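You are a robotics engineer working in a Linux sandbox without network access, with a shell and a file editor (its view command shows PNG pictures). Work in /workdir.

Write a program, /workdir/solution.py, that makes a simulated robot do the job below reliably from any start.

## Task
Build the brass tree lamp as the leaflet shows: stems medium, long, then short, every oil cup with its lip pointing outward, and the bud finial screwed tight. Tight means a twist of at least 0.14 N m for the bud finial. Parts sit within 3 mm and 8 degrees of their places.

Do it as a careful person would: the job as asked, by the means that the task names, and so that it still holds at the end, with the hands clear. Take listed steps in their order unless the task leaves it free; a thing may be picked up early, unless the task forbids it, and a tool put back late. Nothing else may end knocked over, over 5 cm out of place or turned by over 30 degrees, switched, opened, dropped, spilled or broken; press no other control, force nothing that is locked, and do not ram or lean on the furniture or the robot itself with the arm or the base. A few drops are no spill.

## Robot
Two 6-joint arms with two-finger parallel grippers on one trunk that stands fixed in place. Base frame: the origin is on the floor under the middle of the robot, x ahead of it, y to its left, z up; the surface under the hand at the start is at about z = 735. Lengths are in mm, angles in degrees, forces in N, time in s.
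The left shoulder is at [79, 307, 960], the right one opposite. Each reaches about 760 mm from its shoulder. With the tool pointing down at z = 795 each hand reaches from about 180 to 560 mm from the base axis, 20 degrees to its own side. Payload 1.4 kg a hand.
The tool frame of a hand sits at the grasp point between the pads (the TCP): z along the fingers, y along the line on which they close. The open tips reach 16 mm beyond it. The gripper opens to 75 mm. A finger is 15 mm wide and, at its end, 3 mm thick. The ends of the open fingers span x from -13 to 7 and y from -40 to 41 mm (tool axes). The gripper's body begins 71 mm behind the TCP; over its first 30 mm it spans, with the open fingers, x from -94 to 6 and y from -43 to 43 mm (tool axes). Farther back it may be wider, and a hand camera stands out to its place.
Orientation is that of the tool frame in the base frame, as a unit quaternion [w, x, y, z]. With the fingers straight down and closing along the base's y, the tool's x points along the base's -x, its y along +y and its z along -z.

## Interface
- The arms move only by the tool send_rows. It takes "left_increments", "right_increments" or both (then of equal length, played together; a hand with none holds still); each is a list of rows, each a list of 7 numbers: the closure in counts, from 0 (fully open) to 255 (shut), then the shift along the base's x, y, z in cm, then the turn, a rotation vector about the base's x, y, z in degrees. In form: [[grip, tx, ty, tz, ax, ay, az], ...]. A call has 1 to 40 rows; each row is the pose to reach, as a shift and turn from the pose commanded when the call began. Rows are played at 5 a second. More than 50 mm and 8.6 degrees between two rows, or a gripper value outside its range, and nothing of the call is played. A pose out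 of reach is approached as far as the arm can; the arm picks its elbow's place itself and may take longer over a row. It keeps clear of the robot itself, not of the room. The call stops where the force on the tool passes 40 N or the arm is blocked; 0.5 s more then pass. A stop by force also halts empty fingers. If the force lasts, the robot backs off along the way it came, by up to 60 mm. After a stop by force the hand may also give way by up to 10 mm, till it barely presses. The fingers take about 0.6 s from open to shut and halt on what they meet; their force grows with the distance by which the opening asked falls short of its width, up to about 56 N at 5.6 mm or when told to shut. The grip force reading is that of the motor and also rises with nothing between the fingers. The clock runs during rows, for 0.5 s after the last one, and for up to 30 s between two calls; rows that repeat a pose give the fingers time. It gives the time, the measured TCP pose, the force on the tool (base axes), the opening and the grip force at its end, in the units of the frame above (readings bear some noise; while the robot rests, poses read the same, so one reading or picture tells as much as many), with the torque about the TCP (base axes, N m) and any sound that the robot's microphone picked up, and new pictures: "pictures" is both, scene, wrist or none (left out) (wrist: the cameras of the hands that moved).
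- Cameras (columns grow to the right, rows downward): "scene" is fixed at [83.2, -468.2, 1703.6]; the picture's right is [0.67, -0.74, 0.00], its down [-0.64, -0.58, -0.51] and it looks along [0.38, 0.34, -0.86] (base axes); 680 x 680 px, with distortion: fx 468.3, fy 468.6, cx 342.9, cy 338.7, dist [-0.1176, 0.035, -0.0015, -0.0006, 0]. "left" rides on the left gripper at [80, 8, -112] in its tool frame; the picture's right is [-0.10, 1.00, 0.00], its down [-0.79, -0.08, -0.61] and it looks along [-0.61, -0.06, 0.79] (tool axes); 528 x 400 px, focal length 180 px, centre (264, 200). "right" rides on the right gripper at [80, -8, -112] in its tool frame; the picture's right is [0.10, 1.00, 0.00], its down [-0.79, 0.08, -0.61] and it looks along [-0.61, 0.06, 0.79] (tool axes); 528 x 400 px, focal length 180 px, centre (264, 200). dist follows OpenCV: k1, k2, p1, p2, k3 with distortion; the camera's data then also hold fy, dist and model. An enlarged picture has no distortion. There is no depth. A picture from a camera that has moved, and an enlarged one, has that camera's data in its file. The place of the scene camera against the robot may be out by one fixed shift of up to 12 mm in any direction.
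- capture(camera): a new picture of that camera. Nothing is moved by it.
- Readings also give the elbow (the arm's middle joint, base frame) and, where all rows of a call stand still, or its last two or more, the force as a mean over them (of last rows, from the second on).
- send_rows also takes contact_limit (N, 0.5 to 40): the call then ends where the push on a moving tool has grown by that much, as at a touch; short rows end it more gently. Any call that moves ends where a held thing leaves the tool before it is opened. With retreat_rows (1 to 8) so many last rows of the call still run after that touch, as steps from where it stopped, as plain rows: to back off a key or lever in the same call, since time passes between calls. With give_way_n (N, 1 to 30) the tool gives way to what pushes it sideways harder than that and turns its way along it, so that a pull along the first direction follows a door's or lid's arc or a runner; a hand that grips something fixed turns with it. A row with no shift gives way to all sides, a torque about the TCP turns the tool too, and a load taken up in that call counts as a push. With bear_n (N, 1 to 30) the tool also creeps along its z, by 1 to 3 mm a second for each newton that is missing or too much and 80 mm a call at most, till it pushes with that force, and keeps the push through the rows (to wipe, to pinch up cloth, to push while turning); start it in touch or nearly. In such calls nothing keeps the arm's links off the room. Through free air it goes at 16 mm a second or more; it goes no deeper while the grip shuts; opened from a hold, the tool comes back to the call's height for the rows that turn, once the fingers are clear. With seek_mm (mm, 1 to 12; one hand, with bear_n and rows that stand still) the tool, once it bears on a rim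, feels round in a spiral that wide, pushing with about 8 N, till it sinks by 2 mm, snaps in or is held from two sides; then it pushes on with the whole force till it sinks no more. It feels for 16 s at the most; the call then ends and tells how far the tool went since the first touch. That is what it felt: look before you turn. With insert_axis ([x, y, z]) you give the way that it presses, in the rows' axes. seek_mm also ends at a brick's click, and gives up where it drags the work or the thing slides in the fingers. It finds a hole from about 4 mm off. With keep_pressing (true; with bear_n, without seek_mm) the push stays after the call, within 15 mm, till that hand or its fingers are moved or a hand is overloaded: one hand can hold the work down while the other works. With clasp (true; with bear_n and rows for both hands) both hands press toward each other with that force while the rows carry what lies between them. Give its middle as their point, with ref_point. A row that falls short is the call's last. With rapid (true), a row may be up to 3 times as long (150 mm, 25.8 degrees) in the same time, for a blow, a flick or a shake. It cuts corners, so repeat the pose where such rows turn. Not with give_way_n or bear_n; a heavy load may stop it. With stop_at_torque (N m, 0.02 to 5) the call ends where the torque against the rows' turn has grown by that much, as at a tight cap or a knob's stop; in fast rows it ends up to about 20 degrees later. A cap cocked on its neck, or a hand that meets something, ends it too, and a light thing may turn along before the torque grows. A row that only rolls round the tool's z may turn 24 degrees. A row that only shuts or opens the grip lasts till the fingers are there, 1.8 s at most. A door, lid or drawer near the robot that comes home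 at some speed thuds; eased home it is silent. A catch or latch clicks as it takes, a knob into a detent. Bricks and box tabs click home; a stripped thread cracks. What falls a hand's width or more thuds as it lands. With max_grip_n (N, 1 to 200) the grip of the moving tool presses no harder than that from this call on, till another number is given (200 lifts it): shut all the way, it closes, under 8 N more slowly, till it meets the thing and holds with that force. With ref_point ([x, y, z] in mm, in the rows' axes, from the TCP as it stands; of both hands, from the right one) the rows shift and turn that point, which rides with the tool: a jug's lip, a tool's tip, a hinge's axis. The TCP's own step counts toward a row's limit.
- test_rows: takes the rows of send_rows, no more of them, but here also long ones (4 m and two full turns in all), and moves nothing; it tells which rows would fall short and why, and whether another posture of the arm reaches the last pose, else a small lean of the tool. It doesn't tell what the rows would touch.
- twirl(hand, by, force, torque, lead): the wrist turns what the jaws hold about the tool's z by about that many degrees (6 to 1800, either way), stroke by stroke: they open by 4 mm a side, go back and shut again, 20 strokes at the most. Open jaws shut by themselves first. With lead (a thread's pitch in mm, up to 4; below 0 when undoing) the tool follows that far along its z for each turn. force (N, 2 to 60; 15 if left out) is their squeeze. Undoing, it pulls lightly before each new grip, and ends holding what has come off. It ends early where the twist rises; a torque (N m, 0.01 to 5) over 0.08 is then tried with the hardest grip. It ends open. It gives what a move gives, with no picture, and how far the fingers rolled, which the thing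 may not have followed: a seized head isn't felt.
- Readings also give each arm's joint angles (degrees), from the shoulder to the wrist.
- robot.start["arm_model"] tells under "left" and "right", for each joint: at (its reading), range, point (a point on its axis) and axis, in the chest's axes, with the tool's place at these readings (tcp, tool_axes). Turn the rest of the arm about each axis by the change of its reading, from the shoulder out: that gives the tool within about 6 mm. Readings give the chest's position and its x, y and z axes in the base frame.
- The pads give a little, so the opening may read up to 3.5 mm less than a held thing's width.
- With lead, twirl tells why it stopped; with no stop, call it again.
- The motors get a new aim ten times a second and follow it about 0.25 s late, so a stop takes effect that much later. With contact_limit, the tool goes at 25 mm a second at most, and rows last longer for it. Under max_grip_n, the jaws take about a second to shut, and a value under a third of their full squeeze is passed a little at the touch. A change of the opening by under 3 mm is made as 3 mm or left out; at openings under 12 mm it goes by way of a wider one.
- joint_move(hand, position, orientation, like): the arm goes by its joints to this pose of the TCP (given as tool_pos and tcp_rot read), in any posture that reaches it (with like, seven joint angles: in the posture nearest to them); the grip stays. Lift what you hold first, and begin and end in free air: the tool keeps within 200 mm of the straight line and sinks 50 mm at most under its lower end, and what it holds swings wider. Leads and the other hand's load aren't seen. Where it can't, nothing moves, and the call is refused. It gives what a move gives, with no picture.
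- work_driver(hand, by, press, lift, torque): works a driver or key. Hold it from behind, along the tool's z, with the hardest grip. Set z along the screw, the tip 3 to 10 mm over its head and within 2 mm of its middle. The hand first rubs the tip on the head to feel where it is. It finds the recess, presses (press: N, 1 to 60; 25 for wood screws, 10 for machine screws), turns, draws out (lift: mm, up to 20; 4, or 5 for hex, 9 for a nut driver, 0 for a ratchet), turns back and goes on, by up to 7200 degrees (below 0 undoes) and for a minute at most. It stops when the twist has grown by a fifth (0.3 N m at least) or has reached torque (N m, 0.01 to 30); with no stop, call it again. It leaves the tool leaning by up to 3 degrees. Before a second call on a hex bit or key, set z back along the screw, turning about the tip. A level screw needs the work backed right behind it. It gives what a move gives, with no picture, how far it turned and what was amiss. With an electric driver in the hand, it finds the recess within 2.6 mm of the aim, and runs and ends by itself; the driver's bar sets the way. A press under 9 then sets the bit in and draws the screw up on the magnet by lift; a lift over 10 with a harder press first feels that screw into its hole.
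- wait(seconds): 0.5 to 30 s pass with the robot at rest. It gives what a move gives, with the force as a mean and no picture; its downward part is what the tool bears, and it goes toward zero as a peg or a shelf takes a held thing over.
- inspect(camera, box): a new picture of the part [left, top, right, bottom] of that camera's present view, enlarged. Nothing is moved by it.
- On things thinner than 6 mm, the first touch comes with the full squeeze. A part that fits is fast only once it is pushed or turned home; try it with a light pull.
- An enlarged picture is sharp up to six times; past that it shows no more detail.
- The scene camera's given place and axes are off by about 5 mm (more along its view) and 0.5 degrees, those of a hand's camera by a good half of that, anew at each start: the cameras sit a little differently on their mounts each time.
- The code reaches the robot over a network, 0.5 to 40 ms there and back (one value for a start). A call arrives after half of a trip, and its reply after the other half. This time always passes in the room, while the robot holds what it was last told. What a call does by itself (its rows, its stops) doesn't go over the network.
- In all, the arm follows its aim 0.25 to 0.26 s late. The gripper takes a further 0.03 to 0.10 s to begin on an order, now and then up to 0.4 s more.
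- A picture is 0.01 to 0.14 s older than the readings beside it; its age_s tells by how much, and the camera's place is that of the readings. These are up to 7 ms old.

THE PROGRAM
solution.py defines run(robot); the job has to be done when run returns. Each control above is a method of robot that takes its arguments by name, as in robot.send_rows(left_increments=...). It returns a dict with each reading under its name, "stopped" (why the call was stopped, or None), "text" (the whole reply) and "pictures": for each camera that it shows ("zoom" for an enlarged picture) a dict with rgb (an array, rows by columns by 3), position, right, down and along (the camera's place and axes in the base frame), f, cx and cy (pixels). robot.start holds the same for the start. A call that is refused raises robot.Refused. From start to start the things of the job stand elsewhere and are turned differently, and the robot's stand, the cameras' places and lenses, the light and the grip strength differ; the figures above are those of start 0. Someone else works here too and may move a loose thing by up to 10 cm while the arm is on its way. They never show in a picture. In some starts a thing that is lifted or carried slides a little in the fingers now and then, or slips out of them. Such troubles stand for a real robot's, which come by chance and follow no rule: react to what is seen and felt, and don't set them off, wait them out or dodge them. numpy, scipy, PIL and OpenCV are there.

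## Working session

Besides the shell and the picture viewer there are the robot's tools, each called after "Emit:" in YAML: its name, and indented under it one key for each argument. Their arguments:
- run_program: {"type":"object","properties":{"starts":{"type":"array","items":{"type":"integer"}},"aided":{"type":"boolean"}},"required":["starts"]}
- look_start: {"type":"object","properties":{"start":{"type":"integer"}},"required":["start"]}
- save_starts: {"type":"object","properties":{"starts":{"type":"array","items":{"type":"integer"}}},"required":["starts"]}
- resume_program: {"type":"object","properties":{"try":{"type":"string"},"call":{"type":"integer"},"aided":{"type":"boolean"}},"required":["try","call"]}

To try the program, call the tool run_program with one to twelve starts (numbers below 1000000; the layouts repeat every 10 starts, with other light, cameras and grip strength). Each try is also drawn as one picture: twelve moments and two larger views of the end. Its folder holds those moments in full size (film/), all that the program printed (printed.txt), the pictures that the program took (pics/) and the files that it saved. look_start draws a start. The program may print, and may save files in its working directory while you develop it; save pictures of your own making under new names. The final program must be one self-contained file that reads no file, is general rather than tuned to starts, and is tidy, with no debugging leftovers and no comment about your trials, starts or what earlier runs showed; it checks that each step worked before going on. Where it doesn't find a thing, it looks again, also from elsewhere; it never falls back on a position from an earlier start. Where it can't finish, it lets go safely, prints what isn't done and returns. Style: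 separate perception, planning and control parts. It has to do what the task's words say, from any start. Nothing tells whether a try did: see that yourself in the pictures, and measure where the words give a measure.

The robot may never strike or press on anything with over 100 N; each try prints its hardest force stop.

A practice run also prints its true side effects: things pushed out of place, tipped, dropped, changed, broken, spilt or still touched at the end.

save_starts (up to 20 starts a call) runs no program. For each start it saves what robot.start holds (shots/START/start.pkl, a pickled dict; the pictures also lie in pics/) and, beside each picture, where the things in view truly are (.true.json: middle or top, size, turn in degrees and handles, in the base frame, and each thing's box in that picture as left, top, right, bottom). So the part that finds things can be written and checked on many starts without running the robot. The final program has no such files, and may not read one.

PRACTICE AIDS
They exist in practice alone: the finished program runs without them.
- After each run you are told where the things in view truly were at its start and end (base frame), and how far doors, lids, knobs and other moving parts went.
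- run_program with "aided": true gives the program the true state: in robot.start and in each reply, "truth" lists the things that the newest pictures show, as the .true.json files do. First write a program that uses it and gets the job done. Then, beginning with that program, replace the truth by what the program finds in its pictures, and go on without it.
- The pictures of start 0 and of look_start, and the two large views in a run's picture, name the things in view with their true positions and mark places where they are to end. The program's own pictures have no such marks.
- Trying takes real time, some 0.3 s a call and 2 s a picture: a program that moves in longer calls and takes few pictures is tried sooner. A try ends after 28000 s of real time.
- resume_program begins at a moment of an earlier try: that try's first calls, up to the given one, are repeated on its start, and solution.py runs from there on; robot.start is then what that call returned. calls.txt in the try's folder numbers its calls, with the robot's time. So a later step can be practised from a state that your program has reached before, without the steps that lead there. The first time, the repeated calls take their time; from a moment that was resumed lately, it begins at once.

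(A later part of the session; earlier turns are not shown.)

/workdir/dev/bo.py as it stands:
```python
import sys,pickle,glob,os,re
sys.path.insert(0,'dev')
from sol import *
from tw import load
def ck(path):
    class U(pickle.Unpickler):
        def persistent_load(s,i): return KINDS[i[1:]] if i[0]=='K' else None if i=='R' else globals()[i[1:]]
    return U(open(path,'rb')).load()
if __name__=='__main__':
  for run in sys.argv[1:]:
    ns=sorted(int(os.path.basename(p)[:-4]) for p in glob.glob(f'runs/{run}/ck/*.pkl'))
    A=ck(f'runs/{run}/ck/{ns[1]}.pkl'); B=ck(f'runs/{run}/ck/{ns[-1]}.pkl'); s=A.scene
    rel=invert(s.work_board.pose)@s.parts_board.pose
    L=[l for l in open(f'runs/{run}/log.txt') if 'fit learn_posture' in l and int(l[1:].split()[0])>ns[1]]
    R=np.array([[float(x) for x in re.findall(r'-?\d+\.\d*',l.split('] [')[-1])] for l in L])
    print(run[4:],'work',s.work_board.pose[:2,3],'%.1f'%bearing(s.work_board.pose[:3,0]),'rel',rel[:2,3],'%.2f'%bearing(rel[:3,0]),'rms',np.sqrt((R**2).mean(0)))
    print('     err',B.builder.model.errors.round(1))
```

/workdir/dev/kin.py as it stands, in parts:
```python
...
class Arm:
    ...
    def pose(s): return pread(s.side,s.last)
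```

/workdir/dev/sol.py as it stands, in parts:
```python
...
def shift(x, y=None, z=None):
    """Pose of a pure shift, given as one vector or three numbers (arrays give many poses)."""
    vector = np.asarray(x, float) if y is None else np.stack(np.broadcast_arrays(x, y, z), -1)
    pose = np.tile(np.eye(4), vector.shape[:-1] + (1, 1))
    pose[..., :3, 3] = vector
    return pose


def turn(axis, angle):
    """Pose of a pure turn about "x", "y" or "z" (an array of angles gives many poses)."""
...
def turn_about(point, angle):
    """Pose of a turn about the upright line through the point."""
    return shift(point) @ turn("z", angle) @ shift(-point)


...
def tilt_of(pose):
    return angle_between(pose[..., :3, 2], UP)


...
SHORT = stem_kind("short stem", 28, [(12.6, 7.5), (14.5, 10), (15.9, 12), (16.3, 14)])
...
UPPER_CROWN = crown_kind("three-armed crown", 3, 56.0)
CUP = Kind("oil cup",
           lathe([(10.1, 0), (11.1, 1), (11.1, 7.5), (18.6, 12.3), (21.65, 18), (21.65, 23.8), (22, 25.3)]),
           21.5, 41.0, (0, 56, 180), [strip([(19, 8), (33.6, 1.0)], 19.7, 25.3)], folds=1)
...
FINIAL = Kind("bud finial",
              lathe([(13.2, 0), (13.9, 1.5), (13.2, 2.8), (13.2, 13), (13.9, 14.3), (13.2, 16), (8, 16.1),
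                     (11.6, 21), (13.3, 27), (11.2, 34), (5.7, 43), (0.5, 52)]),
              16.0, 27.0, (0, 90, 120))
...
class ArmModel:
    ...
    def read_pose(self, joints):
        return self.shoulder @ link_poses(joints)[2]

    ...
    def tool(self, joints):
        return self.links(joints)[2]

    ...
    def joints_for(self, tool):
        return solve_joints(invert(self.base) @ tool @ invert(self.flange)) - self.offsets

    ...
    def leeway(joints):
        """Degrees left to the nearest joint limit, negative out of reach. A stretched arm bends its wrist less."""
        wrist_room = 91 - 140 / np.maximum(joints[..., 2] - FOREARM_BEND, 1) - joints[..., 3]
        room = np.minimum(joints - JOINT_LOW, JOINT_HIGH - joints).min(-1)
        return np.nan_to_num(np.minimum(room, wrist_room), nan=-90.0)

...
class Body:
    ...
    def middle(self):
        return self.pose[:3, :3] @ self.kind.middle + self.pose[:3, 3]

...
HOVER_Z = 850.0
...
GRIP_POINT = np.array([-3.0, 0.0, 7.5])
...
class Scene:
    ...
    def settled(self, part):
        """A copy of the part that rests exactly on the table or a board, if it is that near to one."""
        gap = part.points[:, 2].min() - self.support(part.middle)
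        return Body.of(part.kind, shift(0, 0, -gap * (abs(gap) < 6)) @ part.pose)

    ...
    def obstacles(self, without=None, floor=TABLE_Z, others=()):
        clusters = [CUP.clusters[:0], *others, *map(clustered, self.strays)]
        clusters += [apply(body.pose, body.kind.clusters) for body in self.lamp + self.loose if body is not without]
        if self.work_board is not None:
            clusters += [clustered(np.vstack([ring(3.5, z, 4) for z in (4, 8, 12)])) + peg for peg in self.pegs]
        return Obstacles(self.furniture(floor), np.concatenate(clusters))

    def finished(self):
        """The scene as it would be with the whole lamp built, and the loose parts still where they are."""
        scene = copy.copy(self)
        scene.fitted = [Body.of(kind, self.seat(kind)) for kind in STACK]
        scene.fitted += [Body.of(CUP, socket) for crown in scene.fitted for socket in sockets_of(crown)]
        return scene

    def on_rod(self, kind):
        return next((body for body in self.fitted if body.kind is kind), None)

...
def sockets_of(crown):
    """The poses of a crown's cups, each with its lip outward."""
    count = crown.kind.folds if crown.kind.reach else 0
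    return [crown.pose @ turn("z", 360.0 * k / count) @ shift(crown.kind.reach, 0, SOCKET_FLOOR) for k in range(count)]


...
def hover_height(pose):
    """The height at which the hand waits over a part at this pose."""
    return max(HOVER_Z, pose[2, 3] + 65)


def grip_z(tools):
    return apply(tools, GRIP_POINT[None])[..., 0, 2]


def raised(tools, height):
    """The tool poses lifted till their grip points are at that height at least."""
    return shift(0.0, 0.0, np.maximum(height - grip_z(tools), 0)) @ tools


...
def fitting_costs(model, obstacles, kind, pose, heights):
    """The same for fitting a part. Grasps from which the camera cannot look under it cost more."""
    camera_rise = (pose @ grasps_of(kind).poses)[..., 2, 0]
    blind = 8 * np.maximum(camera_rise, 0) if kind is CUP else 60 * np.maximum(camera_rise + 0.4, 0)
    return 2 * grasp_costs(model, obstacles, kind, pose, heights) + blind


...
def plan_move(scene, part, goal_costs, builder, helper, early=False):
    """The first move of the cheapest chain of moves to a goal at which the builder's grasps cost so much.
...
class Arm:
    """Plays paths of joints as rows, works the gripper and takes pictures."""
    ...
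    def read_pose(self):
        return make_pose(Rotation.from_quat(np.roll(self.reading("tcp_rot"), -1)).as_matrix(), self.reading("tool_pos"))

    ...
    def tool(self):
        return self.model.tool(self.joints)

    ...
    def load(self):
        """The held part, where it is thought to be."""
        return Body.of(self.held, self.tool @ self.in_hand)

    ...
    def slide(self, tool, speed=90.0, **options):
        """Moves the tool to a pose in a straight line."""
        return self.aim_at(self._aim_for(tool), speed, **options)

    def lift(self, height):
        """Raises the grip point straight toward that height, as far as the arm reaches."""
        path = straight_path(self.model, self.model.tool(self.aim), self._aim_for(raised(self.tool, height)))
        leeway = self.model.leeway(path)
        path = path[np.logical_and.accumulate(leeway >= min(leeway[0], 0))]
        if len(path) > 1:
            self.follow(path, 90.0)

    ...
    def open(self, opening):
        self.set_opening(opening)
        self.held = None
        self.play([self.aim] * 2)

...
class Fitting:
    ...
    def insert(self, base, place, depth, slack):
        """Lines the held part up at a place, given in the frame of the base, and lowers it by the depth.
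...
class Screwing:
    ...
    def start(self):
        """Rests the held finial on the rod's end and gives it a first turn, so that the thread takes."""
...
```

```bash
cd /workdir && for l in 2 7; do (timeout 560 python3 dev/mock.py $l 3 slip > /tmp/m$l.txt 2>&1 &) ; done; cat > /tmp/q.py <<'E'
import sys,json,pickle,glob
sys.path.insert(0,'dev')
from bo import *
np.set_printoptions(precision=1,suppress=True,linewidth=150)
st=pickle.load(open('shots/2/start.pkl','rb'))
class R: start=st
for extra in (0,12,20,26):
    a=Arm(R,'left')
    q=np.array([-62.1,58.,76.8,63.2,-18.8,28.3]); T=a.model.tool(q)
    T=T@shift(GRIP_POINT)@turn('y',float(extra))@shift(-GRIP_POINT); q=a.model.joints_for(T)
    P=a.model.read_pose(q); a.commanded=P; a.reply=dict(st); a.reply['left_tool_pos']=P[:3,3]; a.reply['left_tcp_rot']=np.roll(Rotation.from_matrix(P[:3,:3]).as_quat(),1)
    a.follow=lambda path,speed:print('  follows',len(path),'to z',grip_z(a.model.tool(path[-1])).round(),a.model.leeway(path[-1]).round(1))
    print(extra,q,a.model.leeway(q).round(1),grip_z(T).round())
    try: a.slide(raised(a.tool,HOVER_Z))
    except Setback as e: print('  old:',e)
    a.lift(HOVER_Z)
E
python3 /tmp/q.py; sleep 280; for l in 2 7; do grep -v "MOCK grip\|MOCK set down\|in socket\|on rod\|slide" /tmp/m$l.txt | tail -n 12 | cut -c1-200; echo; done
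```

```text
0 [-62.1  58.   76.8  63.2 -18.8  28.3] 24.8 760.0
  follows 19 to z 850.0 10.8
  follows 19 to z 850.0 10.8
12 [-63.6  71.4  57.4  81.3 -23.4  22.7] 6.5 760.0
  old: a pose is out of reach
  follows 11 to z 810.0 0.4
20 [-64.2  83.2  38.9  96.4 -25.8  18.6] -11.0 760.0
  old: a pose is out of reach
Setback in setting a cup on the three-armed crown: no way to take the oil cup
Setback in setting a cup on the three-armed crown: the oil cup needs another grasp
Setback in setting a cup on the three-armed crown: no way to take the oil cup
Setback in setting a cup on the three-armed crown: no way to take the oil cup
Setback in setting a cup on the three-armed crown: no way to take the oil cup
Setback in setting a cup on the three-armed crown: the oil cup needs another grasp
Setback in setting a cup on the three-armed crown: no way to take the oil cup
Setback in setting a cup on the three-armed crown: no way to take the oil cup
Setback in setting a cup on the three-armed crown: no way to take the oil cup
Setback in setting a cup on the three-armed crown: the oil cup needs another grasp
Not done: setting a cup on the three-armed crown; fitting the short stem; fitting the bud finial; tightening the finial
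mock time 794.0000000000365 cpu 221.864561896

Setback in fitting the bud finial: no bud finial is to be found
Setback in fitting the bud finial: no bud finial is to be found
   MOCK COLLISION -0.3 right [ 435.05 -337.88  915.4 ] z [ 0.12  0.25 -0.96] [('oil cup', 3)]
Setback in fitting the bud finial: no bud finial is to be found
Setback in fitting the bud finial: no bud finial is to be found
Setback in fitting the bud finial: no bud finial is to be found
Setback in fitting the bud finial: no bud finial is to be found
Setback in fitting the bud finial: no bud finial is to be found
Setback in fitting the bud finial: no bud finial is to be found
Setback in fitting the bud finial: no bud finial is to be found
Not done: fitting the bud finial; tightening the finial
mock time 2689.79999999978 cpu 252.275557777
numpy/linalg/_linalg.py:2431: RuntimeWarning: invalid value encountered in det
  r = _umath_linalg.det(a, signature=signature)
Traceback (most recent call last):
  File "/tmp/q.py", line 11, in <module>
    P=a.model.read_pose(q); a.commanded=P; a.reply=dict(st); a.reply['left_tool_pos']=P[:3,3]; a.reply['left_tcp_rot']=np.roll(Rotation.from_matrix(P[:3,:3]).as_quat(),1)
                                                                                                                               ~~~~~~~~~~~~~~~~~~~~^^^^^^^^^^
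  File "scipy/spatial/transform/_rotation.pyx", line 1159, in scipy.spatial.transform._rotation.Rotation.from_matrix
numpy.linalg.LinAlgError: SVD did not converge
```

```bash
cd /workdir && grep -v "in socket\|MOCK grip" /tmp/m2.txt | uniq -c | cut -c1-150 | head -40; grep -n "MOVE\|found\|SETBACK\|look " /tmp/mock2/log.txt | tail -n 32 | cut -c1-220; grep "finial" /tmp/m7.txt | uniq -c | head -30 | cut -c1-150; grep "stroke" /tmp/mock7/log.txt | head -n 12 | cut -c1-200
```

```text
      1 Setback in fitting the medium stem: the medium stem needs another grasp
      1    MOCK slide
      1    MOCK set down medium stem [ 421.27 -123.95  757.  ] fall -0.6
      2    MOCK slide
      1    MOCK COLLISION -1.2 right [ 466.04 -308.72  867.19] z [ 0.76 -0.07 -0.64] [('lamp foot', 0)]
      1    MOCK COLLISION -0.4 right [ 466.02 -308.73  857.67] z [ 0.76 -0.07 -0.64] [('lamp foot', 0)]
      1    MOCK COLLISION -0.2 right [ 466.   -308.73  848.15] z [ 0.76 -0.07 -0.64] [('lamp foot', 0)]
      1    MOCK COLLISION 0.0 right [ 465.98 -308.73  838.63] z [ 0.76 -0.07 -0.64] [('lamp foot', 0)]
      1    MOCK COLLISION 0.1 right [ 465.97 -308.73  833.86] z [ 0.76 -0.07 -0.64] [('lamp foot', 0)]
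      1    MOCK COLLISION -0.9 right [ 465.97 -308.73  832.21] z [ 0.76 -0.07 -0.64] [('lamp foot', 0)]
      1    MOCK COLLISION 0.1 right [ 465.96 -308.74  828.92] z [ 0.76 -0.07 -0.64] [('lamp foot', 0)]
      1    MOCK COLLISION -0.6 right [ 465.95 -308.74  825.62] z [ 0.76 -0.07 -0.64] [('lamp foot', 0)]
      1    MOCK COLLISION -1.0 right [ 465.95 -308.74  822.32] z [ 0.76 -0.07 -0.64] [('lamp foot', 0)]
      1    MOCK COLLISION -0.6 right [ 465.94 -308.74  820.68] z [ 0.76 -0.07 -0.64] [('lamp foot', 0)]
      1    MOCK COLLISION -0.6 right [ 465.81 -308.89  820.82] z [ 0.76 -0.07 -0.64] [('lamp foot', 0)]
      1    MOCK COLLISION -0.7 right [ 465.69 -309.05  820.97] z [ 0.76 -0.07 -0.64] [('lamp foot', 0)]
      1    MOCK on rod medium stem off [-0.71 -0.11  4.25] tilt 0.0 yaw -17
      2    MOCK COLLISION -0.7 right [ 465.69 -309.05  820.97] z [ 0.76 -0.07 -0.64] [('lamp foot', 0)]
      1    MOCK set down bud finial [ 409.66 -104.8   748.93] fall 0.3
      1    MOCK on rod four-armed crown off [-0.03  0.07  3.97] tilt 0.1 yaw -133
      1    MOCK set down oil cup [328.28  22.73 747.65] fall 0.1
      6    MOCK slide
      1    MOCK set down oil cup [326.77  23.   747.65] fall -0.4
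      3    MOCK slide
      1    MOCK on rod long stem off [ 0.03 -0.31  4.78] tilt 0.0 yaw -19
      1    MOCK slide
      1    MOCK on rod three-armed crown off [-0.17  0.27  4.69] tilt 0.0 yaw -118
      1    MOCK set down oil cup [326.58  21.33 747.65] fall -1.2
      1    MOCK slide
      1    MOCK set down oil cup [328.74  94.27 747.65] fall -0.2
      4 Setback in setting a cup on the three-armed crown: no way to take the oil cup
      1 Setback in setting a cup on the three-armed crown: the oil cup needs another grasp
      3 Setback in setting a cup on the three-armed crown: no way to take the oil cup
      1 Setback in setting a cup on the three-armed crown: the oil cup needs another grasp
      3 Setback in setting a cup on the three-armed crown: no way to take the oil cup
      1 Setback in setting a cup on the three-armed crown: the oil cup needs another grasp
      3 Setback in setting a cup on the three-armed crown: no way to take the oil cup
      1 Setback in setting a cup on the three-armed crown: the oil cup needs another grasp
      3 Setback in setting a cup on the three-armed crown: no way to take the oil cup
      1 Setback in setting a cup on the three-armed crown: the oil cup needs another grasp
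382:[662 690s c172]   found oil cup [334.26 342.29 750.99] tilt 55 yaw 169 match 0.64
383:[662 690s c172]   found bud finial [387.12 -94.22 749.57] tilt 89 yaw 100 match 0.85
384:[662 690s c172]   found short stem [ 621.82 -537.53  751.76] tilt 89 yaw 130 match 0.85
385:[662 690s c172] MOVE oil cup(334,342 t55) l c60 a=93 wp=38 az=32 -> (281,29 t55)
387:[665 693s c173] look oil cup 0.98 [-25.39 -13.81 -19.91   0.39   0.67  -0.95]
388:[665 693s c173] SETBACK the oil cup needs another grasp 
390:[666 694s c174] SETBACK no way to take the oil cup 
394:[672 698s c176]   found oil cup [334.25 342.55 750.94] tilt 55 yaw 137 match 0.77
397:[678 702s c178]   found oil cup [334.4  342.51 750.45] tilt 56 yaw 137 match 0.83
398:[678 702s c179] SETBACK no way to take the oil cup 
402:[684 706s c181]   found oil cup [334.16 342.56 750.98] tilt 55 yaw 137 match 0.77
405:[690 711s c184]   found oil cup [334.46 342.58 750.44] tilt 56 yaw 137 match 0.82
406:[690 711s c185] SETBACK no way to take the oil cup 
416:[714 736s c196]   found oil cup [334.27 342.32 750.94] tilt 55 yaw -126 match 0.63
417:[714 736s c196]   found bud finial [387.06 -94.35 749.43] tilt 89 yaw 64 match 0.85
418:[714 736s c196]   found short stem [ 621.81 -537.4   751.95] tilt 86 yaw 127 match 0.85
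419:[714 736s c197] MOVE oil cup(334,342 t55) l c62 a=93 wp=38 az=33 -> (281,29 t55)
421:[717 739s c197] look oil cup 0.98 [-54.64 -31.76 -43.65   0.3    0.61  -0.81]
422:[717 739s c197] SETBACK the oil cup needs another grasp 
424:[718 740s c198] SETBACK no way to take the oil cup 
428:[724 746s c200]   found oil cup [334.08 342.53 751.22] tilt 55 yaw 137 match 0.83
431:[730 750s c203]   found oil cup [334.6  342.62 750.18] tilt 56 yaw 137 match 0.83
432:[730 750s c204] SETBACK no way to take the oil cup 
436:[736 755s c206]   found oil cup [334.1  342.51 751.26] tilt 55 yaw 137 match 0.84
439:[742 759s c209]   found oil cup [334.35 342.48 750.57] tilt 56 yaw 137 match 0.84
440:[742 759s c210] SETBACK no way to take the oil cup 
450:[766 784s c221]   found oil cup [334.22 342.29 751.02] tilt 54 yaw -131 match 0.64
451:[766 784s c221]   found bud finial [387.08 -94.01 749.66] tilt 89 yaw 59 match 0.85
452:[766 784s c221]   found short stem [ 621.64 -537.44  751.85] tilt 88 yaw 120 match 0.84
453:[766 784s c221] MOVE oil cup(334,342 t54) l c71 a=98 wp=44 az=39 -> (281,29 t54)
455:[769 787s c222] look oil cup 0.98 [-52.6  -30.23 -42.1    0.36   0.78  -0.88]
456:[769 787s c222] SETBACK the oil cup needs another grasp 
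      1    MOCK grip bud finial [-0.33 -0.29  1.91]
      1    MOCK set down bud finial [363.54 -53.37 748.6 ] fall 0.2
      1    MOCK grip bud finial [-0.6   0.05  1.54]
      1    MOCK set down bud finial [301.72   5.38 748.95] fall -1.2
      1    MOCK grip bud finial [-0.4   0.04  0.84]
      1    MOCK on rod bud finial off [ 0.22  0.35 -0.3 ] tilt 0.1 yaw -53
      1    MOCK grip bud finial [-0.43  0.03  1.26]
      1    MOCK on rod bud finial off [-0.04 -0.26 -0.3 ] tilt 0.1 yaw -128
      1    MOCK grip bud finial [-0.63 -0.84  1.53]
      1    MOCK on rod bud finial off [ 0.17 -0.89 -0.3 ] tilt 0.2 yaw 79
      1    MOCK grip bud finial [-0.86 -1.13  1.83]
      1    MOCK on rod bud finial off [ 0.67 -1.47 -0.3 ] tilt 0.2 yaw -74
      1    MOCK grip bud finial [-0.66 -1.05  1.84]
      1    MOCK on rod bud finial off [ 0.46 -1.27 -0.3 ] tilt 0.2 yaw 133
      1    MOCK grip bud finial [-0.67 -0.86  1.99]
      1    MOCK on rod bud finial off [ 0.56 -1.16 -0.3 ] tilt 0.2 yaw -20
      1    MOCK grip bud finial [-0.88 -0.78  2.27]
      1    MOCK on rod bud finial off [ 0.98 -1.35 -0.3 ] tilt 0.2 yaw -173
      1    MOCK grip bud finial [-0.89 -0.49  2.43]
      1    MOCK on rod bud finial off [ 1.08 -1.16 -0.3 ] tilt 0.2 yaw 34
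      1    MOCK grip bud finial [-0.98 -0.96  2.63]
      1    MOCK on rod bud finial off [ 1.38 -1.77 -0.3 ] tilt 0.2 yaw -119
      1    MOCK grip bud finial [-1.19 -1.09  2.89]
      1    MOCK on rod bud finial off [ 1.79 -2.08 -0.3 ] tilt 0.2 yaw 85
      1    MOCK grip bud finial [-1.58 -0.65  3.27]
      1    MOCK on rod bud finial off [ 2.42 -2.11 -0.68] tilt 0.2 yaw -71
      1    MOCK grip bud finial [-1.82 -0.47  3.09]
      1    MOCK on rod bud finial off [ 2.52 -2.02 -0.92] tilt 0.2 yaw 133
      1    MOCK grip bud finial [-2.3  -0.84  2.79]
      1    MOCK on rod bud finial off [ 2.85 -2.55 -0.92] tilt 0.2 yaw -23
[710 764s c118] first stroke -57.0 63.0
[723 778s c119] ==== CKPT stroke
[724 781s c119] stroke 0 -75.0 None [-0.08 -0.05  0.05  0.01 -0.05  0.48] [ 0.02  0.05 -0.04] felt [-0.35 -0.43] left 7.7 w 27.3
[728 789s c119] ==== CKPT stroke
[729 793s c119] stroke 78.0 -75.0 None [-0.06  0.16 -0.06 -0.28 -0.58 -0.39] [0.06 0.05 0.03] felt [ 0.05 -0.52] left 7.4 w 27.3
[733 801s c119] ==== CKPT stroke
[734 806s c119] stroke 78.0 -75.0 None [ 0.06 -0.15  0.05  0.46  0.31  0.93] [ 0.01  0.03 -0.04] felt [-0.07  0.18] left 6.9 w 27.3
[738 813s c120] ==== CKPT stroke
[739 818s c120] stroke 78.0 -75.0 None [-0.1  -0.04  0.01  0.09 -0.05  0.61] [ 0.01 -0.    0.01] felt [0.23 0.08] left 6.4 w 27.3
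[743 826s c120] ==== CKPT stroke
[744 830s c120] stroke 78.0 -75.0 None [ 0.02 -0.11 -0.13  0.59 -0.4  -0.06] [-0.02  0.04  0.03] felt [ 0.33 -0.2 ] left 5.9 w 27.3
[748 838s c120] ==== CKPT stroke
```

```bash
cd /workdir && cat dev/p1.py | head -50; sed -n 255,292p dev/src/d_planning.py; ls /tmp/mock2/ck | sort -n | tail -n 30 | tr '\n' ' '; grep -n "oil cup" /tmp/mock2/log.txt | grep "found" | head -n 12 | cut -c1-150
```

```text
from s2 import *
import sol
NAMES={'medium lamp stem':MEDIUM,'long lamp stem':LONG,'short lamp stem':SHORT,'four-armed crown':LOWER_CROWN,'three-armed crown':UPPER_CROWN,'brass oil cup':CUP,'bud finial':FINIAL}
class A:
    def __init__(s,side): s.side=side; s.model=ArmModel([60,300 if side=='left' else -300,960],shift(80,0,-112))
def truth(s):
    T={}
    for ss in (s,s+10):
        for t in json.load(open(f'shots/{ss}/pics/000_scene.true.json'))['things']: T[(t['name'],tuple(t.get('centre',[0])))]=t
    return list(T.values())
def scene_of(s,rng):
    sc=Scene(); T=truth(s); fy=[t for t in T if t['name']=='lamp foot'][0]['centre'][1]
    sc.work_board=board_body(WORK_BOARD,shift(488,fy-70,747)); sc.parts_board=board_body(PARTS_BOARD,shift(488,fy+490,747)); sc.foot=Body.of(FOOT,shift(478,fy,747))
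    for t in T:
        k=NAMES.get(t['name'])
        if k is None: continue
        R=turn('z',rng.uniform(0,360))@turn('y',t['tilt'])@turn('z',rng.uniform(60,300) if k is CUP else 0) if t['tilt'] else turn('z',t['yaw']+(90 if k is UPPER_CROWN else 0))
        off={CUP:6.5,UPPER_CROWN:14}.get(k,0); P=shift(t['centre'])@R@shift(-k.middle-[off,0,0]); b=Body.of(k,P)
        b.pose=shift(0,0,sc.support(b.middle)-apply(P,k.corners)[:,2].min())@P; sc.loose.append(b)
    return sc
def descr(m,part):
    u=invert(m.grasp)[:3,2]; T=part.pose@m.grasp
    return '%s c%.0f a=%.0f%s wp=%.0f yz=%.2f -> %s'%(m.arm.side[0],m.cost,np.degrees(np.arctan2(-u[0],-u[2])),' END' if abs(u[1])>.9 else '',angle_between(T[:3,2],-UP),T[2,1],'goal' if m.stop is None else '(%.0f,%.0f t%.0f)'%(*m.stop[:2,3],tilt_of(m.stop)))
if __name__=='__main__':
  R,L=A('right'),A('left'); rng=np.random.default_rng(int(sys.argv[1]))
  for s in range(10):
    sc=scene_of(s,rng); t0=time.time(); print('== layout',s)
    for k in STACK:
        steps=[(k,sc.seat(k))]+([(CUP,sc.seat(k)@turn('z',360/k.folds*i)@shift(k.reach,0,SOCKET_FLOOR)) for i in range(k.folds)] if k.reach else [])
        for kind,goal in steps:
            c=[b for b in sc.loose if b.kind is kind]
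            if not c: continue
            part=min(c,key=lambda b:b.middle[1]); out=[]
            gc=grasp_costs(R.model,sc.obstacles(part),kind,goal,(goal[2,3]+70,) if kind is CUP else (980+35+kind.grip_height,))
            d='%s(%.0f,%.0f t%.0f) goal %.1f'%(kind.name,*part.middle[:2],tilt_of(part.pose),gc.min())
            for n in range(4):
                m=plan_move(sc,part,gc,R,L)
                if m is None: out.append('NONE'); break
                out.append(descr(m,part))
                if m.stop is None: break
                part.pose=m.stop
            if kind is not CUP or tilt_of(goal)>1 or len(out)!=2 or m is None or 't0)' not in d or s==0: print('  ',d,' | '.join(out))
            sc.loose.remove(part); part.pose=goal; sc.fitted.append(part)
    print('   time %.1f'%(time.time()-t0))

    A cup is hard to measure from the side, so grasps that bring the camera low cost more for it.
    """
    grasps = grasps_of(kind)
    tools = pose @ grasps.poses @ slant
    live = np.isfinite(grasps.costs).any(0) & (np.abs(tools[..., 2, 1]) < 0.55) & (tools[..., 2, 2] < 0.1)
    costs = np.full(live.shape, np.inf)
    costs[live] = tool_costs(model, obstacles, tools[live], grasps.openings[live], heights or [hover_height(pose)])
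    grazing = np.degrees(np.arcsin(-tools[..., 2, 0].clip(-1, 0))) - 33
    return costs + 0.3 * np.maximum(grazing, 0) * (kind is CUP)


def fitting_costs(model, obstacles, kind, pose, heights):
    """The same for fitting a part. Grasps from which the camera cannot look under it cost more."""
    camera_rise = (pose @ grasps_of(kind).poses)[..., 2, 0]
    blind = 8 * np.maximum(camera_rise, 0) if kind is CUP else 60 * np.maximum(camera_rise + 0.4, 0)
    return 2 * grasp_costs(model, obstacles, kind, pose, heights) + blind


def picking_costs(model, scene, part):
    """The same for taking a part, with the table of grasps: where it is hard to get at, they may slant a little.

    A round part that lies where the hand cannot square up to it is taken askew.
    """
    grasps, obstacles, part = grasps_of(part.kind), scene.obstacles(part), scene.settled(part)
    tables, holds = [], []

    def consider(cost, yaw=0.0, slant=np.eye(4)):
        pose = turn_about(part.middle, yaw) @ part.pose
        tables.append(grasp_costs(model, obstacles, part.kind, pose, slant=slant) + grasps.costs + cost)
        holds.append(invert(part.pose) @ pose @ grasps.poses @ slant)

    consider(0.0)
    if np.min(tables) > 10 and norm(part.middle - model.shoulder[:3, 3]) < 720:
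        for twist in box((-5, 0, 5), (-3, 0, 3), (-5, 0, 5)):
            consider(norm(twist) / 3, slant=nudge(shift(GRIP_POINT), np.r_[twist, 0, 0, 0]) @ shift(-GRIP_POINT))
        if np.min(tables) > 20 and tilt_of(part.pose) > 30 and not part.kind.folds:
            for yaw in (-24, -16, -10, 10, 16, 24):
64.pkl 116.pkl 170.pkl 202.pkl 253.pkl 285.pkl 336.pkl 366.pkl 396.pkl 447.pkl 498.pkl 510.pkl 522.pkl 534.pkl 561.pkl 562.pkl 574.pkl 586.pkl 613.pkl 614.pkl 626.pkl 638.pkl 665.pkl 666.pkl 678.pkl 690.pkl 717.pkl 718.pkl 730.pkl 742.pkl 27:[61 65s c52]   found oil cup [388.27 234.1  759.41] tilt 0 yaw -79 match 0.98
28:[61 65s c52]   found oil cup [462.68 240.27 759.8 ] tilt 0 yaw -110 match 0.98
29:[61 65s c52]   found oil cup [365.6   61.61 759.79] tilt 0 yaw -80 match 0.97
30:[61 65s c52]   found oil cup [334.51 342.51 751.14] tilt 55 yaw 137 match 0.80
31:[61 65s c52]   found oil cup [425.69 312.24 759.75] tilt 0 yaw 177 match 0.97
33:[61 65s c52]   found oil cup [531.35 235.   759.82] tilt 0 yaw -29 match 0.96
34:[61 65s c52]   found oil cup [536.04 313.25 759.98] tilt 0 yaw 110 match 0.97
284:[504 544s c100]   found oil cup [333.88 342.62 751.15] tilt 55 yaw 137 match 0.81
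287:[510 548s c103]   found oil cup [334.34 342.69 750.07] tilt 56 yaw 137 match 0.83
292:[516 554s c106]   found oil cup [334.06 342.67 750.97] tilt 55 yaw 137 match 0.82
295:[522 558s c109]   found oil cup [334.17 342.56 750.43] tilt 56 yaw 137 match 0.84
300:[528 562s c112]   found oil cup [333.93 342.57 751.25] tilt 55 yaw 137 match 0.74
```

```bash
cd /workdir && python3 - <<'E'
import json
for s in range(10):
    T={}
    for ss in (s,s+10):
        for t in json.load(open(f'shots/{ss}/pics/000_scene.true.json'))['things']: T[(t['name'],tuple(t.get('centre',[0])))]=t
    print(s,[(t['centre'],t['tilt']) for t in T.values() if 'cup' in t['name'] and t['tilt']>3])
E
ls runs | grep -E "start[0-9]*2$"; for r in $(ls runs | grep -E "start[0-9]*2$"); do [ -f runs/$r/log.txt ] && (echo $r; grep "MOVE oil cup.* t[1-9][0-9]*) [lr]" runs/$r/log.txt | cut -c1-120); done; grep -n "def find_parts" -B45 -A50 dev/src/c_vision.py
```

```text
0 [([360.0, 303.0, 751.0], 55)]
1 []
2 [([356.0, 339.0, 747.0], 56)]
3 [([349.0, 203.0, 747.0], 56)]
4 [([352.0, 372.0, 747.0], 56), ([343.0, 275.0, 747.0], 43)]
5 [([352.0, 319.0, 747.0], 56)]
6 []
7 [([349.0, 273.0, 747.0], 56)]
8 []
9 [([351.0, 256.0, 747.0], 56)]
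017_start22
019_start42
022_start62
023_start72
025_start92
027_start112
028_start132
031_start152
017_start22
[228 299s c49] MOVE oil cup(492,36 t1) r c5 a=24 wp=24 az=11 -> goal
019_start42
[203 272s c41] MOVE oil cup(410,41 t1) r c5 a=16 wp=16 az=-31 -> goal
[515 648s c64] MOVE oil cup(379,338 t43) l c21 a=-39 wp=13 az=-76 -> (412,113 t0)
[530 666s c72] MOVE oil cup(378,343 t56) l c44 a=-82 wp=30 az=-74 -> (303,-5 t56)
[553 699s c73] MOVE oil cup(308,7 t57) l c19 a=-24 wp=34 az=-108 -> (412,113 t0)
022_start62
[514 669s c113] MOVE oil cup(377,328 t56) l c30 a=-51 wp=14 az=-74 -> (412,42 t0)
[529 688s c126] MOVE oil cup(375,328 t56) l c34 a=-51 wp=8 az=-68 -> (412,42 t0)
[544 712s c135] MOVE oil cup(376,328 t56) l c39 a=-51 wp=8 az=-68 -> (412,42 t0)
[559 732s c144] MOVE oil cup(376,328 t56) l c44 a=-51 wp=8 az=-68 -> (412,42 t0)
[586 763s c161] MOVE oil cup(375,327 t57) l c44 a=-90 wp=37 az=-74 -> (303,-4 t57)
[608 800s c163] MOVE oil cup(306,10 t56) l c19 a=-24 wp=33 az=-99 -> (412,30 t0)
023_start72
[528 694s c146] MOVE oil cup(378,326 t56) l c35 a=-51 wp=13 az=-73 -> (412,42 t0)
[543 711s c155] MOVE oil cup(376,326 t56) l c43 a=-51 wp=8 az=-68 -> (412,42 t0)
[558 731s c161] MOVE oil cup(377,327 t55) l c43 a=-74 wp=20 az=-68 -> (303,-4 t55)
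[580 759s c162] MOVE oil cup(309,13 t56) l c19 a=-24 wp=32 az=-97 -> (412,42 t0)
027_start112
[449 594s c107] MOVE oil cup(484,18 t1) r c3 a=24 wp=24 az=21 -> goal
[481 629s c111] MOVE oil cup(592,202 t53) l c21 a=90 wp=37 az=-15 -> (298,2 t53)
[484 634s c112] MOVE oil cup(379,328 t56) l c28 a=-51 wp=13 az=-74 -> (412,30 t0)
[502 653s c121] MOVE oil cup(378,327 t55) l c35 a=-51 wp=14 az=-74 -> (412,30 t0)
[520 677s c129] MOVE oil cup(378,327 t56) l c43 a=82 wp=36 az=-261 -> (297,2 t56)
[542 708s c131] MOVE oil cup(304,-2 t56) r c5 a=24 wp=32 az=-44 -> goal
[577 748s c150] MOVE oil cup(304,-2 t56) r c18 a=-24 wp=34 az=-235 -> goal
[581 770s c151] MOVE oil cup(302,5 t55) r c21 a=24 wp=32 az=-48 -> goal
[609 806s c155] MOVE oil cup(592,200 t56) l c75 a=87 wp=43 az=10 -> (312,1 t56)
[612 812s c156] MOVE oil cup(591,202 t55) l c57 a=98 wp=43 az=-15 -> (305,4 t55)
[634 836s c157] MOVE oil cup(300,-16 t56) r c20 a=-24 wp=32 az=76 -> (304,-6 t0)
520-
521-
522-def cup_likeness(picture, cup, clutter):
523-    """How well the outline and the wick of a cup lie on the picture, give or take a small shift."""
524-    _, pixels, normals = picture.outline(cup, clutter)
525-    if len(pixels) < 10:
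526-        return 0.0
527-    ways, step = ways_across(picture, 6, 13)[0], 1.2 * picture.pixels_per_mm(cup.middle) * normals
528-    shifts = picture.project(cup.middle + ways)[0] - picture.project(cup.middle)[0]
529-    inner, outer = (picture.sample(picture.map("brass"), shifts[:, None] + pixels + side * step) for side in (-1, 1))
530-    return ((inner - outer).clip(-0.5, 0.5).mean(1) + 0.3 * wick_scores(picture, cup, ways)).max()
531-
532-
533-def likely_poses(pictures, blob, kinds, known, support):
534-    """A few Bodies that look like the blob. A tipped cup's pose shows less in the blob's shape than in its edges."""
535-    guesses, clutters = [], [picture.mask(known) for picture in pictures]
536-
537-    def likeness(cup):
538-        return sum(cup_likeness(picture, cup, clutter) for picture, clutter in zip(pictures, clutters))
539-
540-    for kind, tilt in [(kind, tilt) for kind in kinds for tilt in kind.tilts]:
541-        if blob.area > (1400 if kind.reach else 0):
542-            options, slanting = blob.guesses(kind, tilt, support), bool(tilt % 180)
543-            if kind is CUP and slanting and options[0][0] > 0.6:
544-                cups = sorted((cup for _, cup in options), key=likeness, reverse=True)
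545-                options = [(options[0][0], cup) for cup in cups]
546-            guesses += options[:(1, 2, 4, 5)[2 * slanting + bool(kind.folds)]]
547-    top = max([score for score, _ in guesses], default=0)
548-    return [body for score, body in guesses if score > max(top - 0.2, 0.45)]
549-
550-
551-def explain_blob(pictures, blob, kinds, known, support):
552-    """The parts that could explain a blob, fitted to all the pictures; the best match first."""
553-    bodies = likely_poses(pictures, blob, kinds, known, support)
554-    for body in bodies:
555-        views = [picture.loosened(1.2) for picture in pictures if picture.shows(body.points[::8]).any()]
556-        fit(views, [body], (10, 6, 4), known)
557-        if body.kind is CUP:
558-            body.pose = body.pose @ best_turn(views, body, known, 180 if tilt_of(body.pose) < 12 else 30)
559-        fit(views, [body], (4, 3, 2), known)
560-        body.match *= min(1.0, brass_share(views, body) / 0.8) * blob.covered(blob.picture.mask([body])) ** 0.15
561-        body.match -= 0.09 * (tilt_of(body.pose) > 12) + 0.15 * (body.kind is CUP and lacks_wick(views, body))
562-    return sorted((body for body in bodies if body.match > 0.45), key=lambda body: -body.match)
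563-
564-
565:def find_parts(pictures, wanted, known, ignored, support, zone):
566-    """Finds loose parts; gives for each the Bodies that it might be, the likeliest first.
567-
568-    wanted: their kinds, one entry for each part; known: brass that is accounted for; ignored: Bodies whose
569-    pixels do not count; support(point): the height of the surface there; zone: the Convex that parts lie in.
570-    """
571-    unseen = {picture: picture.mask(ignored) | picture.screened() for picture in pictures}
572-    findings = []
573-    for _ in range(2 * len(wanted) + 4):
574-        explained = known + [bodies[0] for bodies in findings]
575-        blobs = [blob for picture in pictures for blob in brass_blobs(picture, unseen[picture], explained, zone)]
576-        if not blobs:
577-            break
578-        blob = max(blobs, key=lambda blob: np.sqrt(blob.scale) * blob.area ** 0.3 / (1 + 2 * blob.cut))
579-        bodies = explain_blob(pictures, blob, list(dict.fromkeys(wanted)), explained, support)
580-        if bodies and all(norm(bodies[0].middle - other[0].middle) > 22 for other in findings):
581-            findings.append(bodies)
582-        else:
583-            unseen[blob.picture] |= blob.mask
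584-    return findings
585-
586-
587-def assign_kinds(findings, wanted):
588-    """One Body from each finding at the most, so that together they best make up the wanted kinds."""
589-    options = [[next((body for body in bodies if body.kind is kind), None) for kind in wanted] for bodies in findings]
590-    matches = np.array([[body.match if body else 0 for body in row] for row in options]).reshape(-1, len(wanted))
591-    return [options[i][j] for i, j in zip(*linear_sum_assignment(-matches ** 2)) if matches[i, j] > 0.5]
592-
593-
```

```bash
cd /workdir && cat dev/pr.py; grep -n "def guesses" -A32 dev/src/c_vision.py; grep -n "^CUP = " -B3 -A4 dev/src/b_models.py
```

```text
import sys,glob,os,time,pickle
sys.path.insert(0,'/workdir/dev')
import sol
from rl import *
from bo import ck
RUNS=sorted(glob.glob('/workdir/runs/02[234]_start*'))
def setup(seed):
    rng=np.random.default_rng(seed); run=RUNS[seed%len(RUNS)]
    ns=sorted(int(os.path.basename(p)[:-4]) for p in glob.glob(f'{run}/ck/*.pkl'))
    A=next(A for A in (ck(f'{run}/ck/{n}.pkl') for n in ns) if A.surveyed); sc=A.scene; sc.failed_grasps=[]; sc.strays=[]
    scatter(sc,rng); return A,sc,rng
def where(sc,p): return '%s(%.0f,%.0f t%.0f az%.0f)'%(p.kind.name[:10],*(apply(invert(sc.work_board.pose),p.middle[None])[0,:2]+[488,-70]),tilt_of(p.pose),bearing(p.pose[:3,2]))
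def trial(seed,verbose=False):
    A,sc,rng=setup(seed); shop=A.shop; fails=[]; nm=[0]; worst=[0]
    def fetch(parts,goal,early=False):
        for n in range(10):
            moves=[plan_move(sc,p,goal,shop.builder,shop.helper,early) for p in parts]
            m=min(filter(None,moves),key=lambda m:m.cost,default=None)
            if m is None:
                m=plan_clearing(sc,parts[0],*shop.arms)
                if m: fails.append('(cleared %s for %s)'%(where(sc,m.part),where(sc,parts[0])))
            if m is None:
                p=parts[0]; pk=min(picking_costs(a.model,sc,p)[0].min() for a in shop.arms)
                fails.append('%s n%d %s pick %.0f goal %.0f'%('early' if early else '',n,where(sc,p),pk,goal.min()))
                pickle.dump((seed,[(b.kind.name,b.pose) for b in sc.loose],[(b.kind.name,b.pose) for b in sc.fitted],sc.loose.index(p),goal,early),open(f'/tmp/fail_{seed}_{len(fails)}.pkl','wb'))
                return p
            nm[0]+=1; p=m.part; own=p in parts; parts=[p] if own else parts
            if verbose: print('  ',describe(m,p),'FALLS' if m.falls else '')
            if m.stop is None: return p
            p.pose=m.stop
            if m.falls or (not p.kind.folds and 3<abs(tilt_of(p.pose)-90)<80):
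                xy=p.middle[:2]+rng.normal(size=2)*8
                p.pose=rest(sc,CUP,xy,rng,rng.random()<.5) if p.kind is CUP else lying(sc,p.kind,bearing(p.pose[:3,2])+rng.normal()*15,xy)
            if early and own: return p
        fails.append('LOOP '+where(sc,p)); return parts[0]
    A.handling.fetch=fetch; A.loose=lambda k:[p for p in sc.loose if p.kind is k]
    for kind in STACK:
        if kind is LOWER_CROWN: A.clear_behind()
        p=fetch(A.loose(kind),A.rod_costs(kind)); sc.loose.remove(p); p.pose=sc.seat(kind); sc.fitted.append(p)
        for s in sorted(sockets_of(p),key=lambda s:-norm(s[:3,3]-shop.builder.model.shoulder[:3,3])):
            cups=A.loose(CUP); c=fetch(cups,fitting_costs(shop.builder.model,sc.obstacles(cups[0]),CUP,s,[hover_height(s)]))
            sc.loose.remove(c); c.pose=s; sc.fitted.append(c)
    return fails,nm[0],sc
if __name__=='__main__':
    for seed in range(int(sys.argv[1]),int(sys.argv[2])):
        t=time.time(); f,n,sc=trial(seed,len(sys.argv)>3); print(seed,'fy %.0f'%sc.foot.pose[1,3],n,'moves %.0fs'%(time.time()-t),f or '',flush=True)
453:    def guesses(self, kind, tilt, support):
454-        """Poses in which such a part would look most like the blob, as (score, Body), the best first."""
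455-        picture, zoom = self.picture, min(1.0, 0.9 / self.scale)
456-        half = int((kind.radius * 1.5 + 8) * self.scale * zoom)
457-        slack = int(np.ptp(self.pixels, axis=0).max() * zoom / 2)
458-        crop, size = np.c_[np.eye(2) * zoom, half + slack - self.centre * zoom], (2 * (half + slack),) * 2
459-        brass = cv2.warpAffine(self.mask.astype(np.float32), crop, size)
460-        seen = cv2.warpAffine(1 - 0.8 * self.unseen.astype(np.float32), crop, size, borderValue=0.2)
461-        canvas = Picture(np.zeros((2 * half, 2 * half), np.uint8), picture.focal * zoom,
462-                         (picture.centre - self.centre) * zoom + half, picture.eye)
463-        rim = np.ones((2 * int(4 * self.scale * zoom) + 1,) * 2, np.uint8)
464-        guesses, floor = [], support(self.spot)
465-        for attitude in resting_attitudes(kind, tilt):
466-            middle = attitude[:3, :3] @ kind.middle
467-            height = middle[2] - (kind.corners @ attitude[2, :3]).min()
468-            pose = shift(picture.on_plane(self.centre, floor + height) - middle) @ attitude
469-            body = Body.of(kind, pose, resting_spread(attitude))
470-            mask = canvas.mask([body]).astype(np.float32)
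471-            inside, whole, around = (cv2.matchTemplate(image, template, cv2.TM_CCORR) for image, template
472-                                     in ((brass, mask), (seen, mask), (brass, cv2.dilate(mask, rim) - mask)))
473-            _, score, _, place = cv2.minMaxLoc(inside / (whole + around + 0.15 * (brass.sum() - inside) + 1))
474-            pixel = self.centre + (np.array(place) - slack) / zoom
475-            height += support(picture.on_plane(pixel, BOARD_Z + height))
476-            body.pose = shift(picture.on_plane(pixel, height) - middle) @ attitude
477-            guesses.append((score, body))
478-        return sorted(guesses, key=lambda guess: -guess[0])
479-
480-
481-def brass_blobs(picture, unseen, explained, zone):
482-    """The blobs of a part's size that lie in the zone and that the explained bodies do not account for."""
483-    unseen = unseen | cv2.dilate(picture.mask(explained), np.ones((9, 9), np.uint8))
484-    brass = cv2.morphologyEx((picture.map("brass") > 0.45).astype(np.uint8), cv2.MORPH_CLOSE, np.ones((5, 5), np.uint8))
485-    brass = cv2.morphologyEx(brass & (1 - unseen), cv2.MORPH_OPEN, np.ones((3, 3), np.uint8))
68-SHORT = stem_kind("short stem", 28, [(12.6, 7.5), (14.5, 10), (15.9, 12), (16.3, 14)])
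69-LOWER_CROWN = crown_kind("four-armed crown", 4, 80.0)
70-UPPER_CROWN = crown_kind("three-armed crown", 3, 56.0)
71:CUP = Kind("oil cup",
72-           lathe([(10.1, 0), (11.1, 1), (11.1, 7.5), (18.6, 12.3), (21.65, 18), (21.65, 23.8), (22, 25.3)]),
73-           21.5, 41.0, (0, 56, 180), [strip([(19, 8), (33.6, 1.0)], 19.7, 25.3)], folds=1)
74-TILT_ON_LIP = 43.0
75-CUP_TOP = [ring(21.7, 25.3), strip([(19, 8), (33.6, 1.0)], 25.3, 25.3)]
```

```bash
cd /workdir && cat dev/rl.py | head -60; cat > dev/tc.py <<'E'
from pr import *
def one(run,rng):
    ns=sorted(int(os.path.basename(p)[:-4]) for p in glob.glob(f'{run}/ck/*.pkl'))
    A=next(A for A in (ck(f'{run}/ck/{n}.pkl') for n in ns) if A.surveyed); sc=A.scene; sc.failed_grasps=[]; sc.strays=[]; shop=A.shop
    tipped=[p for p in sc.loose if p.kind is CUP and tilt_of(p.pose)>20]
    if not tipped: return
    p=tipped[0]; sc.loose=[p]; fin=sc.finished(); sc.fitted=[b for b in fin.fitted if b.kind not in (SHORT,FINIAL)][:-1]
    s=sockets_of(sc.on_rod(UPPER_CROWN))[-1]; goal=fitting_costs(shop.builder.model,sc.obstacles(p),CUP,s,[hover_height(s)])
    P0=p.pose.copy(); m0=p.middle.copy(); out=[]
    for a in range(0,360,30):
        p.pose=shift(*rng.normal(size=2)*[12,25],0)@turn_about(m0,float(a))@P0; p.pose=sc.settled(p).pose
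        m=plan_move(sc,p,goal,*shop.arms); out.append('NONE' if m is None else '%.0f%s'%(m.cost,'f'*m.falls))
    print(run[-14:],m0.round(),' '.join(out),flush=True)
rng=np.random.default_rng(int(sys.argv[1]))
for run in sorted(glob.glob('/workdir/runs/02[2-7]_start*'))[int(sys.argv[1])::2]:
    if os.path.isdir(run+'/ck') and len(os.listdir(run+'/ck'))>1: one(run,rng)
E
cd dev; (timeout 400 python3 tc.py 0 > /tmp/tc0.txt 2>&1 &); timeout 400 python3 tc.py 1 > /tmp/tc1.txt 2>&1; cat /tmp/tc0.txt /tmp/tc1.txt
```

```text
"""random layouts"""
import sys
sys.path.insert(0,'/workdir/dev')
from sol import *
def height_of(sc,pts):
    h=np.full(len(pts),TABLE_Z)
    for b in sc.boards:
        l=apply(invert(b.pose),pts); h[(np.abs(l[:,:2])<b.pieces[0].max(0)[:2]).all(1)]=BOARD_Z
    return h
def drop(sc,kind,R,xy):
    P=shift(xy[0],xy[1],0)@shift(-apply(R,kind.middle[None])[0])@R
    pts=apply(P,np.vstack([kind.corners[::2],kind.points])); return shift(0,0,(height_of(sc,pts)-pts[:,2]).max())@P
def lying(sc,kind,az,xy):
    com=np.array([0,0,20.]) if kind is FINIAL else kind.middle
    best=None
    for t in np.arange(50,131,2.):
        P=drop(sc,kind,turn('z',az)@turn('y',t),xy); z=apply(P,com[None])[0,2]+abs(t-90)*0.002
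        if best is None or z<best[0]: best=(z,P)
    return best[1]
def rest(sc,kind,xy,rng,lie=None):
    e=sc.edge_distance(np.r_[xy,747.]); az=rng.uniform(0,360)
    if kind.reach: return drop(sc,kind,turn('z',az),xy)
    if kind is CUP:
        if e<0 and not lie: return drop(sc,kind,turn('z',az),xy)
        roll=0 if rng.random()<.15 else rng.uniform(60,300)
        return drop(sc,kind,turn('z',az)@turn('y',56 if roll else 43)@turn('z',roll),xy)
    if lie is None: lie=rng.random()<(0.15 if e<0 else 1 if e<14 else 0.3 if kind is MEDIUM else 0.95)
    return lying(sc,kind,az,xy) if lie else drop(sc,kind,turn('z',az),xy)
NOM=[(LOWER_CROWN,520,400),(UPPER_CROWN,450,-205),(MEDIUM,600,-70),(LONG,573,-175),(SHORT,573,-230),(FINIAL,610,20),(CUP,416,620),(CUP,487,626),(CUP,561,620),(CUP,400,400),(CUP,400,530),(CUP,486,535),(CUP,563,532)]
def scatter(sc,rng):
    fx,fy=sc.foot.pose[:2,3]; sc.loose=[]; pegs=np.vstack([sc.pegs+z*UP for z in(2,7,12)])
    for kind,x,y in NOM:
        for n in range(3000):
            s=(18 if kind is LOWER_CROWN and rng.random()<.6 else 30 if kind is CUP else 45 if kind.reach else 60)*(1+n/300)
            xy=np.array([x,fy+y])+rng.normal(size=2)*s
            if not kind.reach and kind is not CUP and rng.random()<.08: xy=np.array([rng.uniform(338,360),fy+rng.uniform(-200,100)])
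            if not(338<xy[0]<(585 if y>200 else 675) and -305<xy[1]-fy<652): continue
            xy=apply(sc.work_board.pose,np.array([[xy[0]-488,xy[1]-fy+70,0]]))[0,:2]
            if kind.reach and sc.edge_distance(np.r_[xy,747.])>(-5 if kind is UPPER_CROWN else 5): continue
            b=Body.of(kind,rest(sc,kind,xy,rng))
            if cdist(b.points,pegs).min()<5: continue
            if all(norm(b.middle-o.middle)>b.kind.radius+o.kind.radius+15 or cdist(b.points[::3],o.points[::3]).min()>12 for o in sc.loose+[sc.foot]): break
        else: print('no place',kind.name)
        sc.loose.append(b)
ns/022_start53 [333. 191. 749.] 19 19 19 20 20 19 19 20 21 22 19 19
ns/022_start62 [377. 328. 750.] 29 24 24 20 23 26 26 NONE NONE NONE 42 NONE
ns/023_start70 [363. 285. 749.] 65 28 29 28 28 23 30 NONE 51 73 51 38
ns/023_start72 [378. 326. 750.] 29 26 38 NONE 26 26 20 NONE NONE NONE 39 40
ns/023_start74 [327. 259. 750.] 15 15 17 17 17 14 14 15 16 16 16 15
ns/024_start80 [363. 287. 750.] 32 31 32 31 31 30 33 33 NONE 39 45 42
ns/024_start84 [329. 259. 750.] 15 15 16 17 15 15 14 14 16 16 15 15
s/027_start110 [363. 286. 749.] 50 32 33 32 32 25 34 44 38 63 43 32
s/027_start114 [331. 260. 750.] 15 15 15 17 16 14 16 15 21 19 15 15
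ns/022_start59 [309. 243. 750.] 21 19 20 19 19 20 19 25 26 21 21 25
ns/022_start64 [338. 261. 750.] 17 15 17 17 17 17 14 15 15 16 16 15
ns/022_start67 [353. 266. 749.] 19 19 19 19 19 19 21 20 25 29 21 24
ns/023_start73 [332. 192. 749.] 18 19 19 19 20 19 25 22 26 24 19 19
ns/023_start75 [331. 310. 749.] 19 18 20 19 19 19 29 26 28 25 19 21
ns/023_start79 [306. 242. 749.] 20 32 20 20 19 20 20 26 25 25 20 23
ns/024_start83 [338. 192. 749.] 19 19 19 20 19 19 19 19 25 18 19 20
ns/024_start85 [331. 309. 749.] 19 19 20 19 19 22 26 34 26 20 19 19
ns/024_start89 [303. 238. 749.] 21 20 20 20 21 19 20 20 22 26 20 27
s/027_start112 [379. 328. 750.] 27 30 33 20 21 20 22 22 19 43 45 28
s/027_start117 [358. 267. 750.] 18 19 20 19 19 19 21 26 22 26 23 18
s/027_start127 [354. 266. 749.] 18 19 19 19 19 19 24 19 25 28 23 21
```

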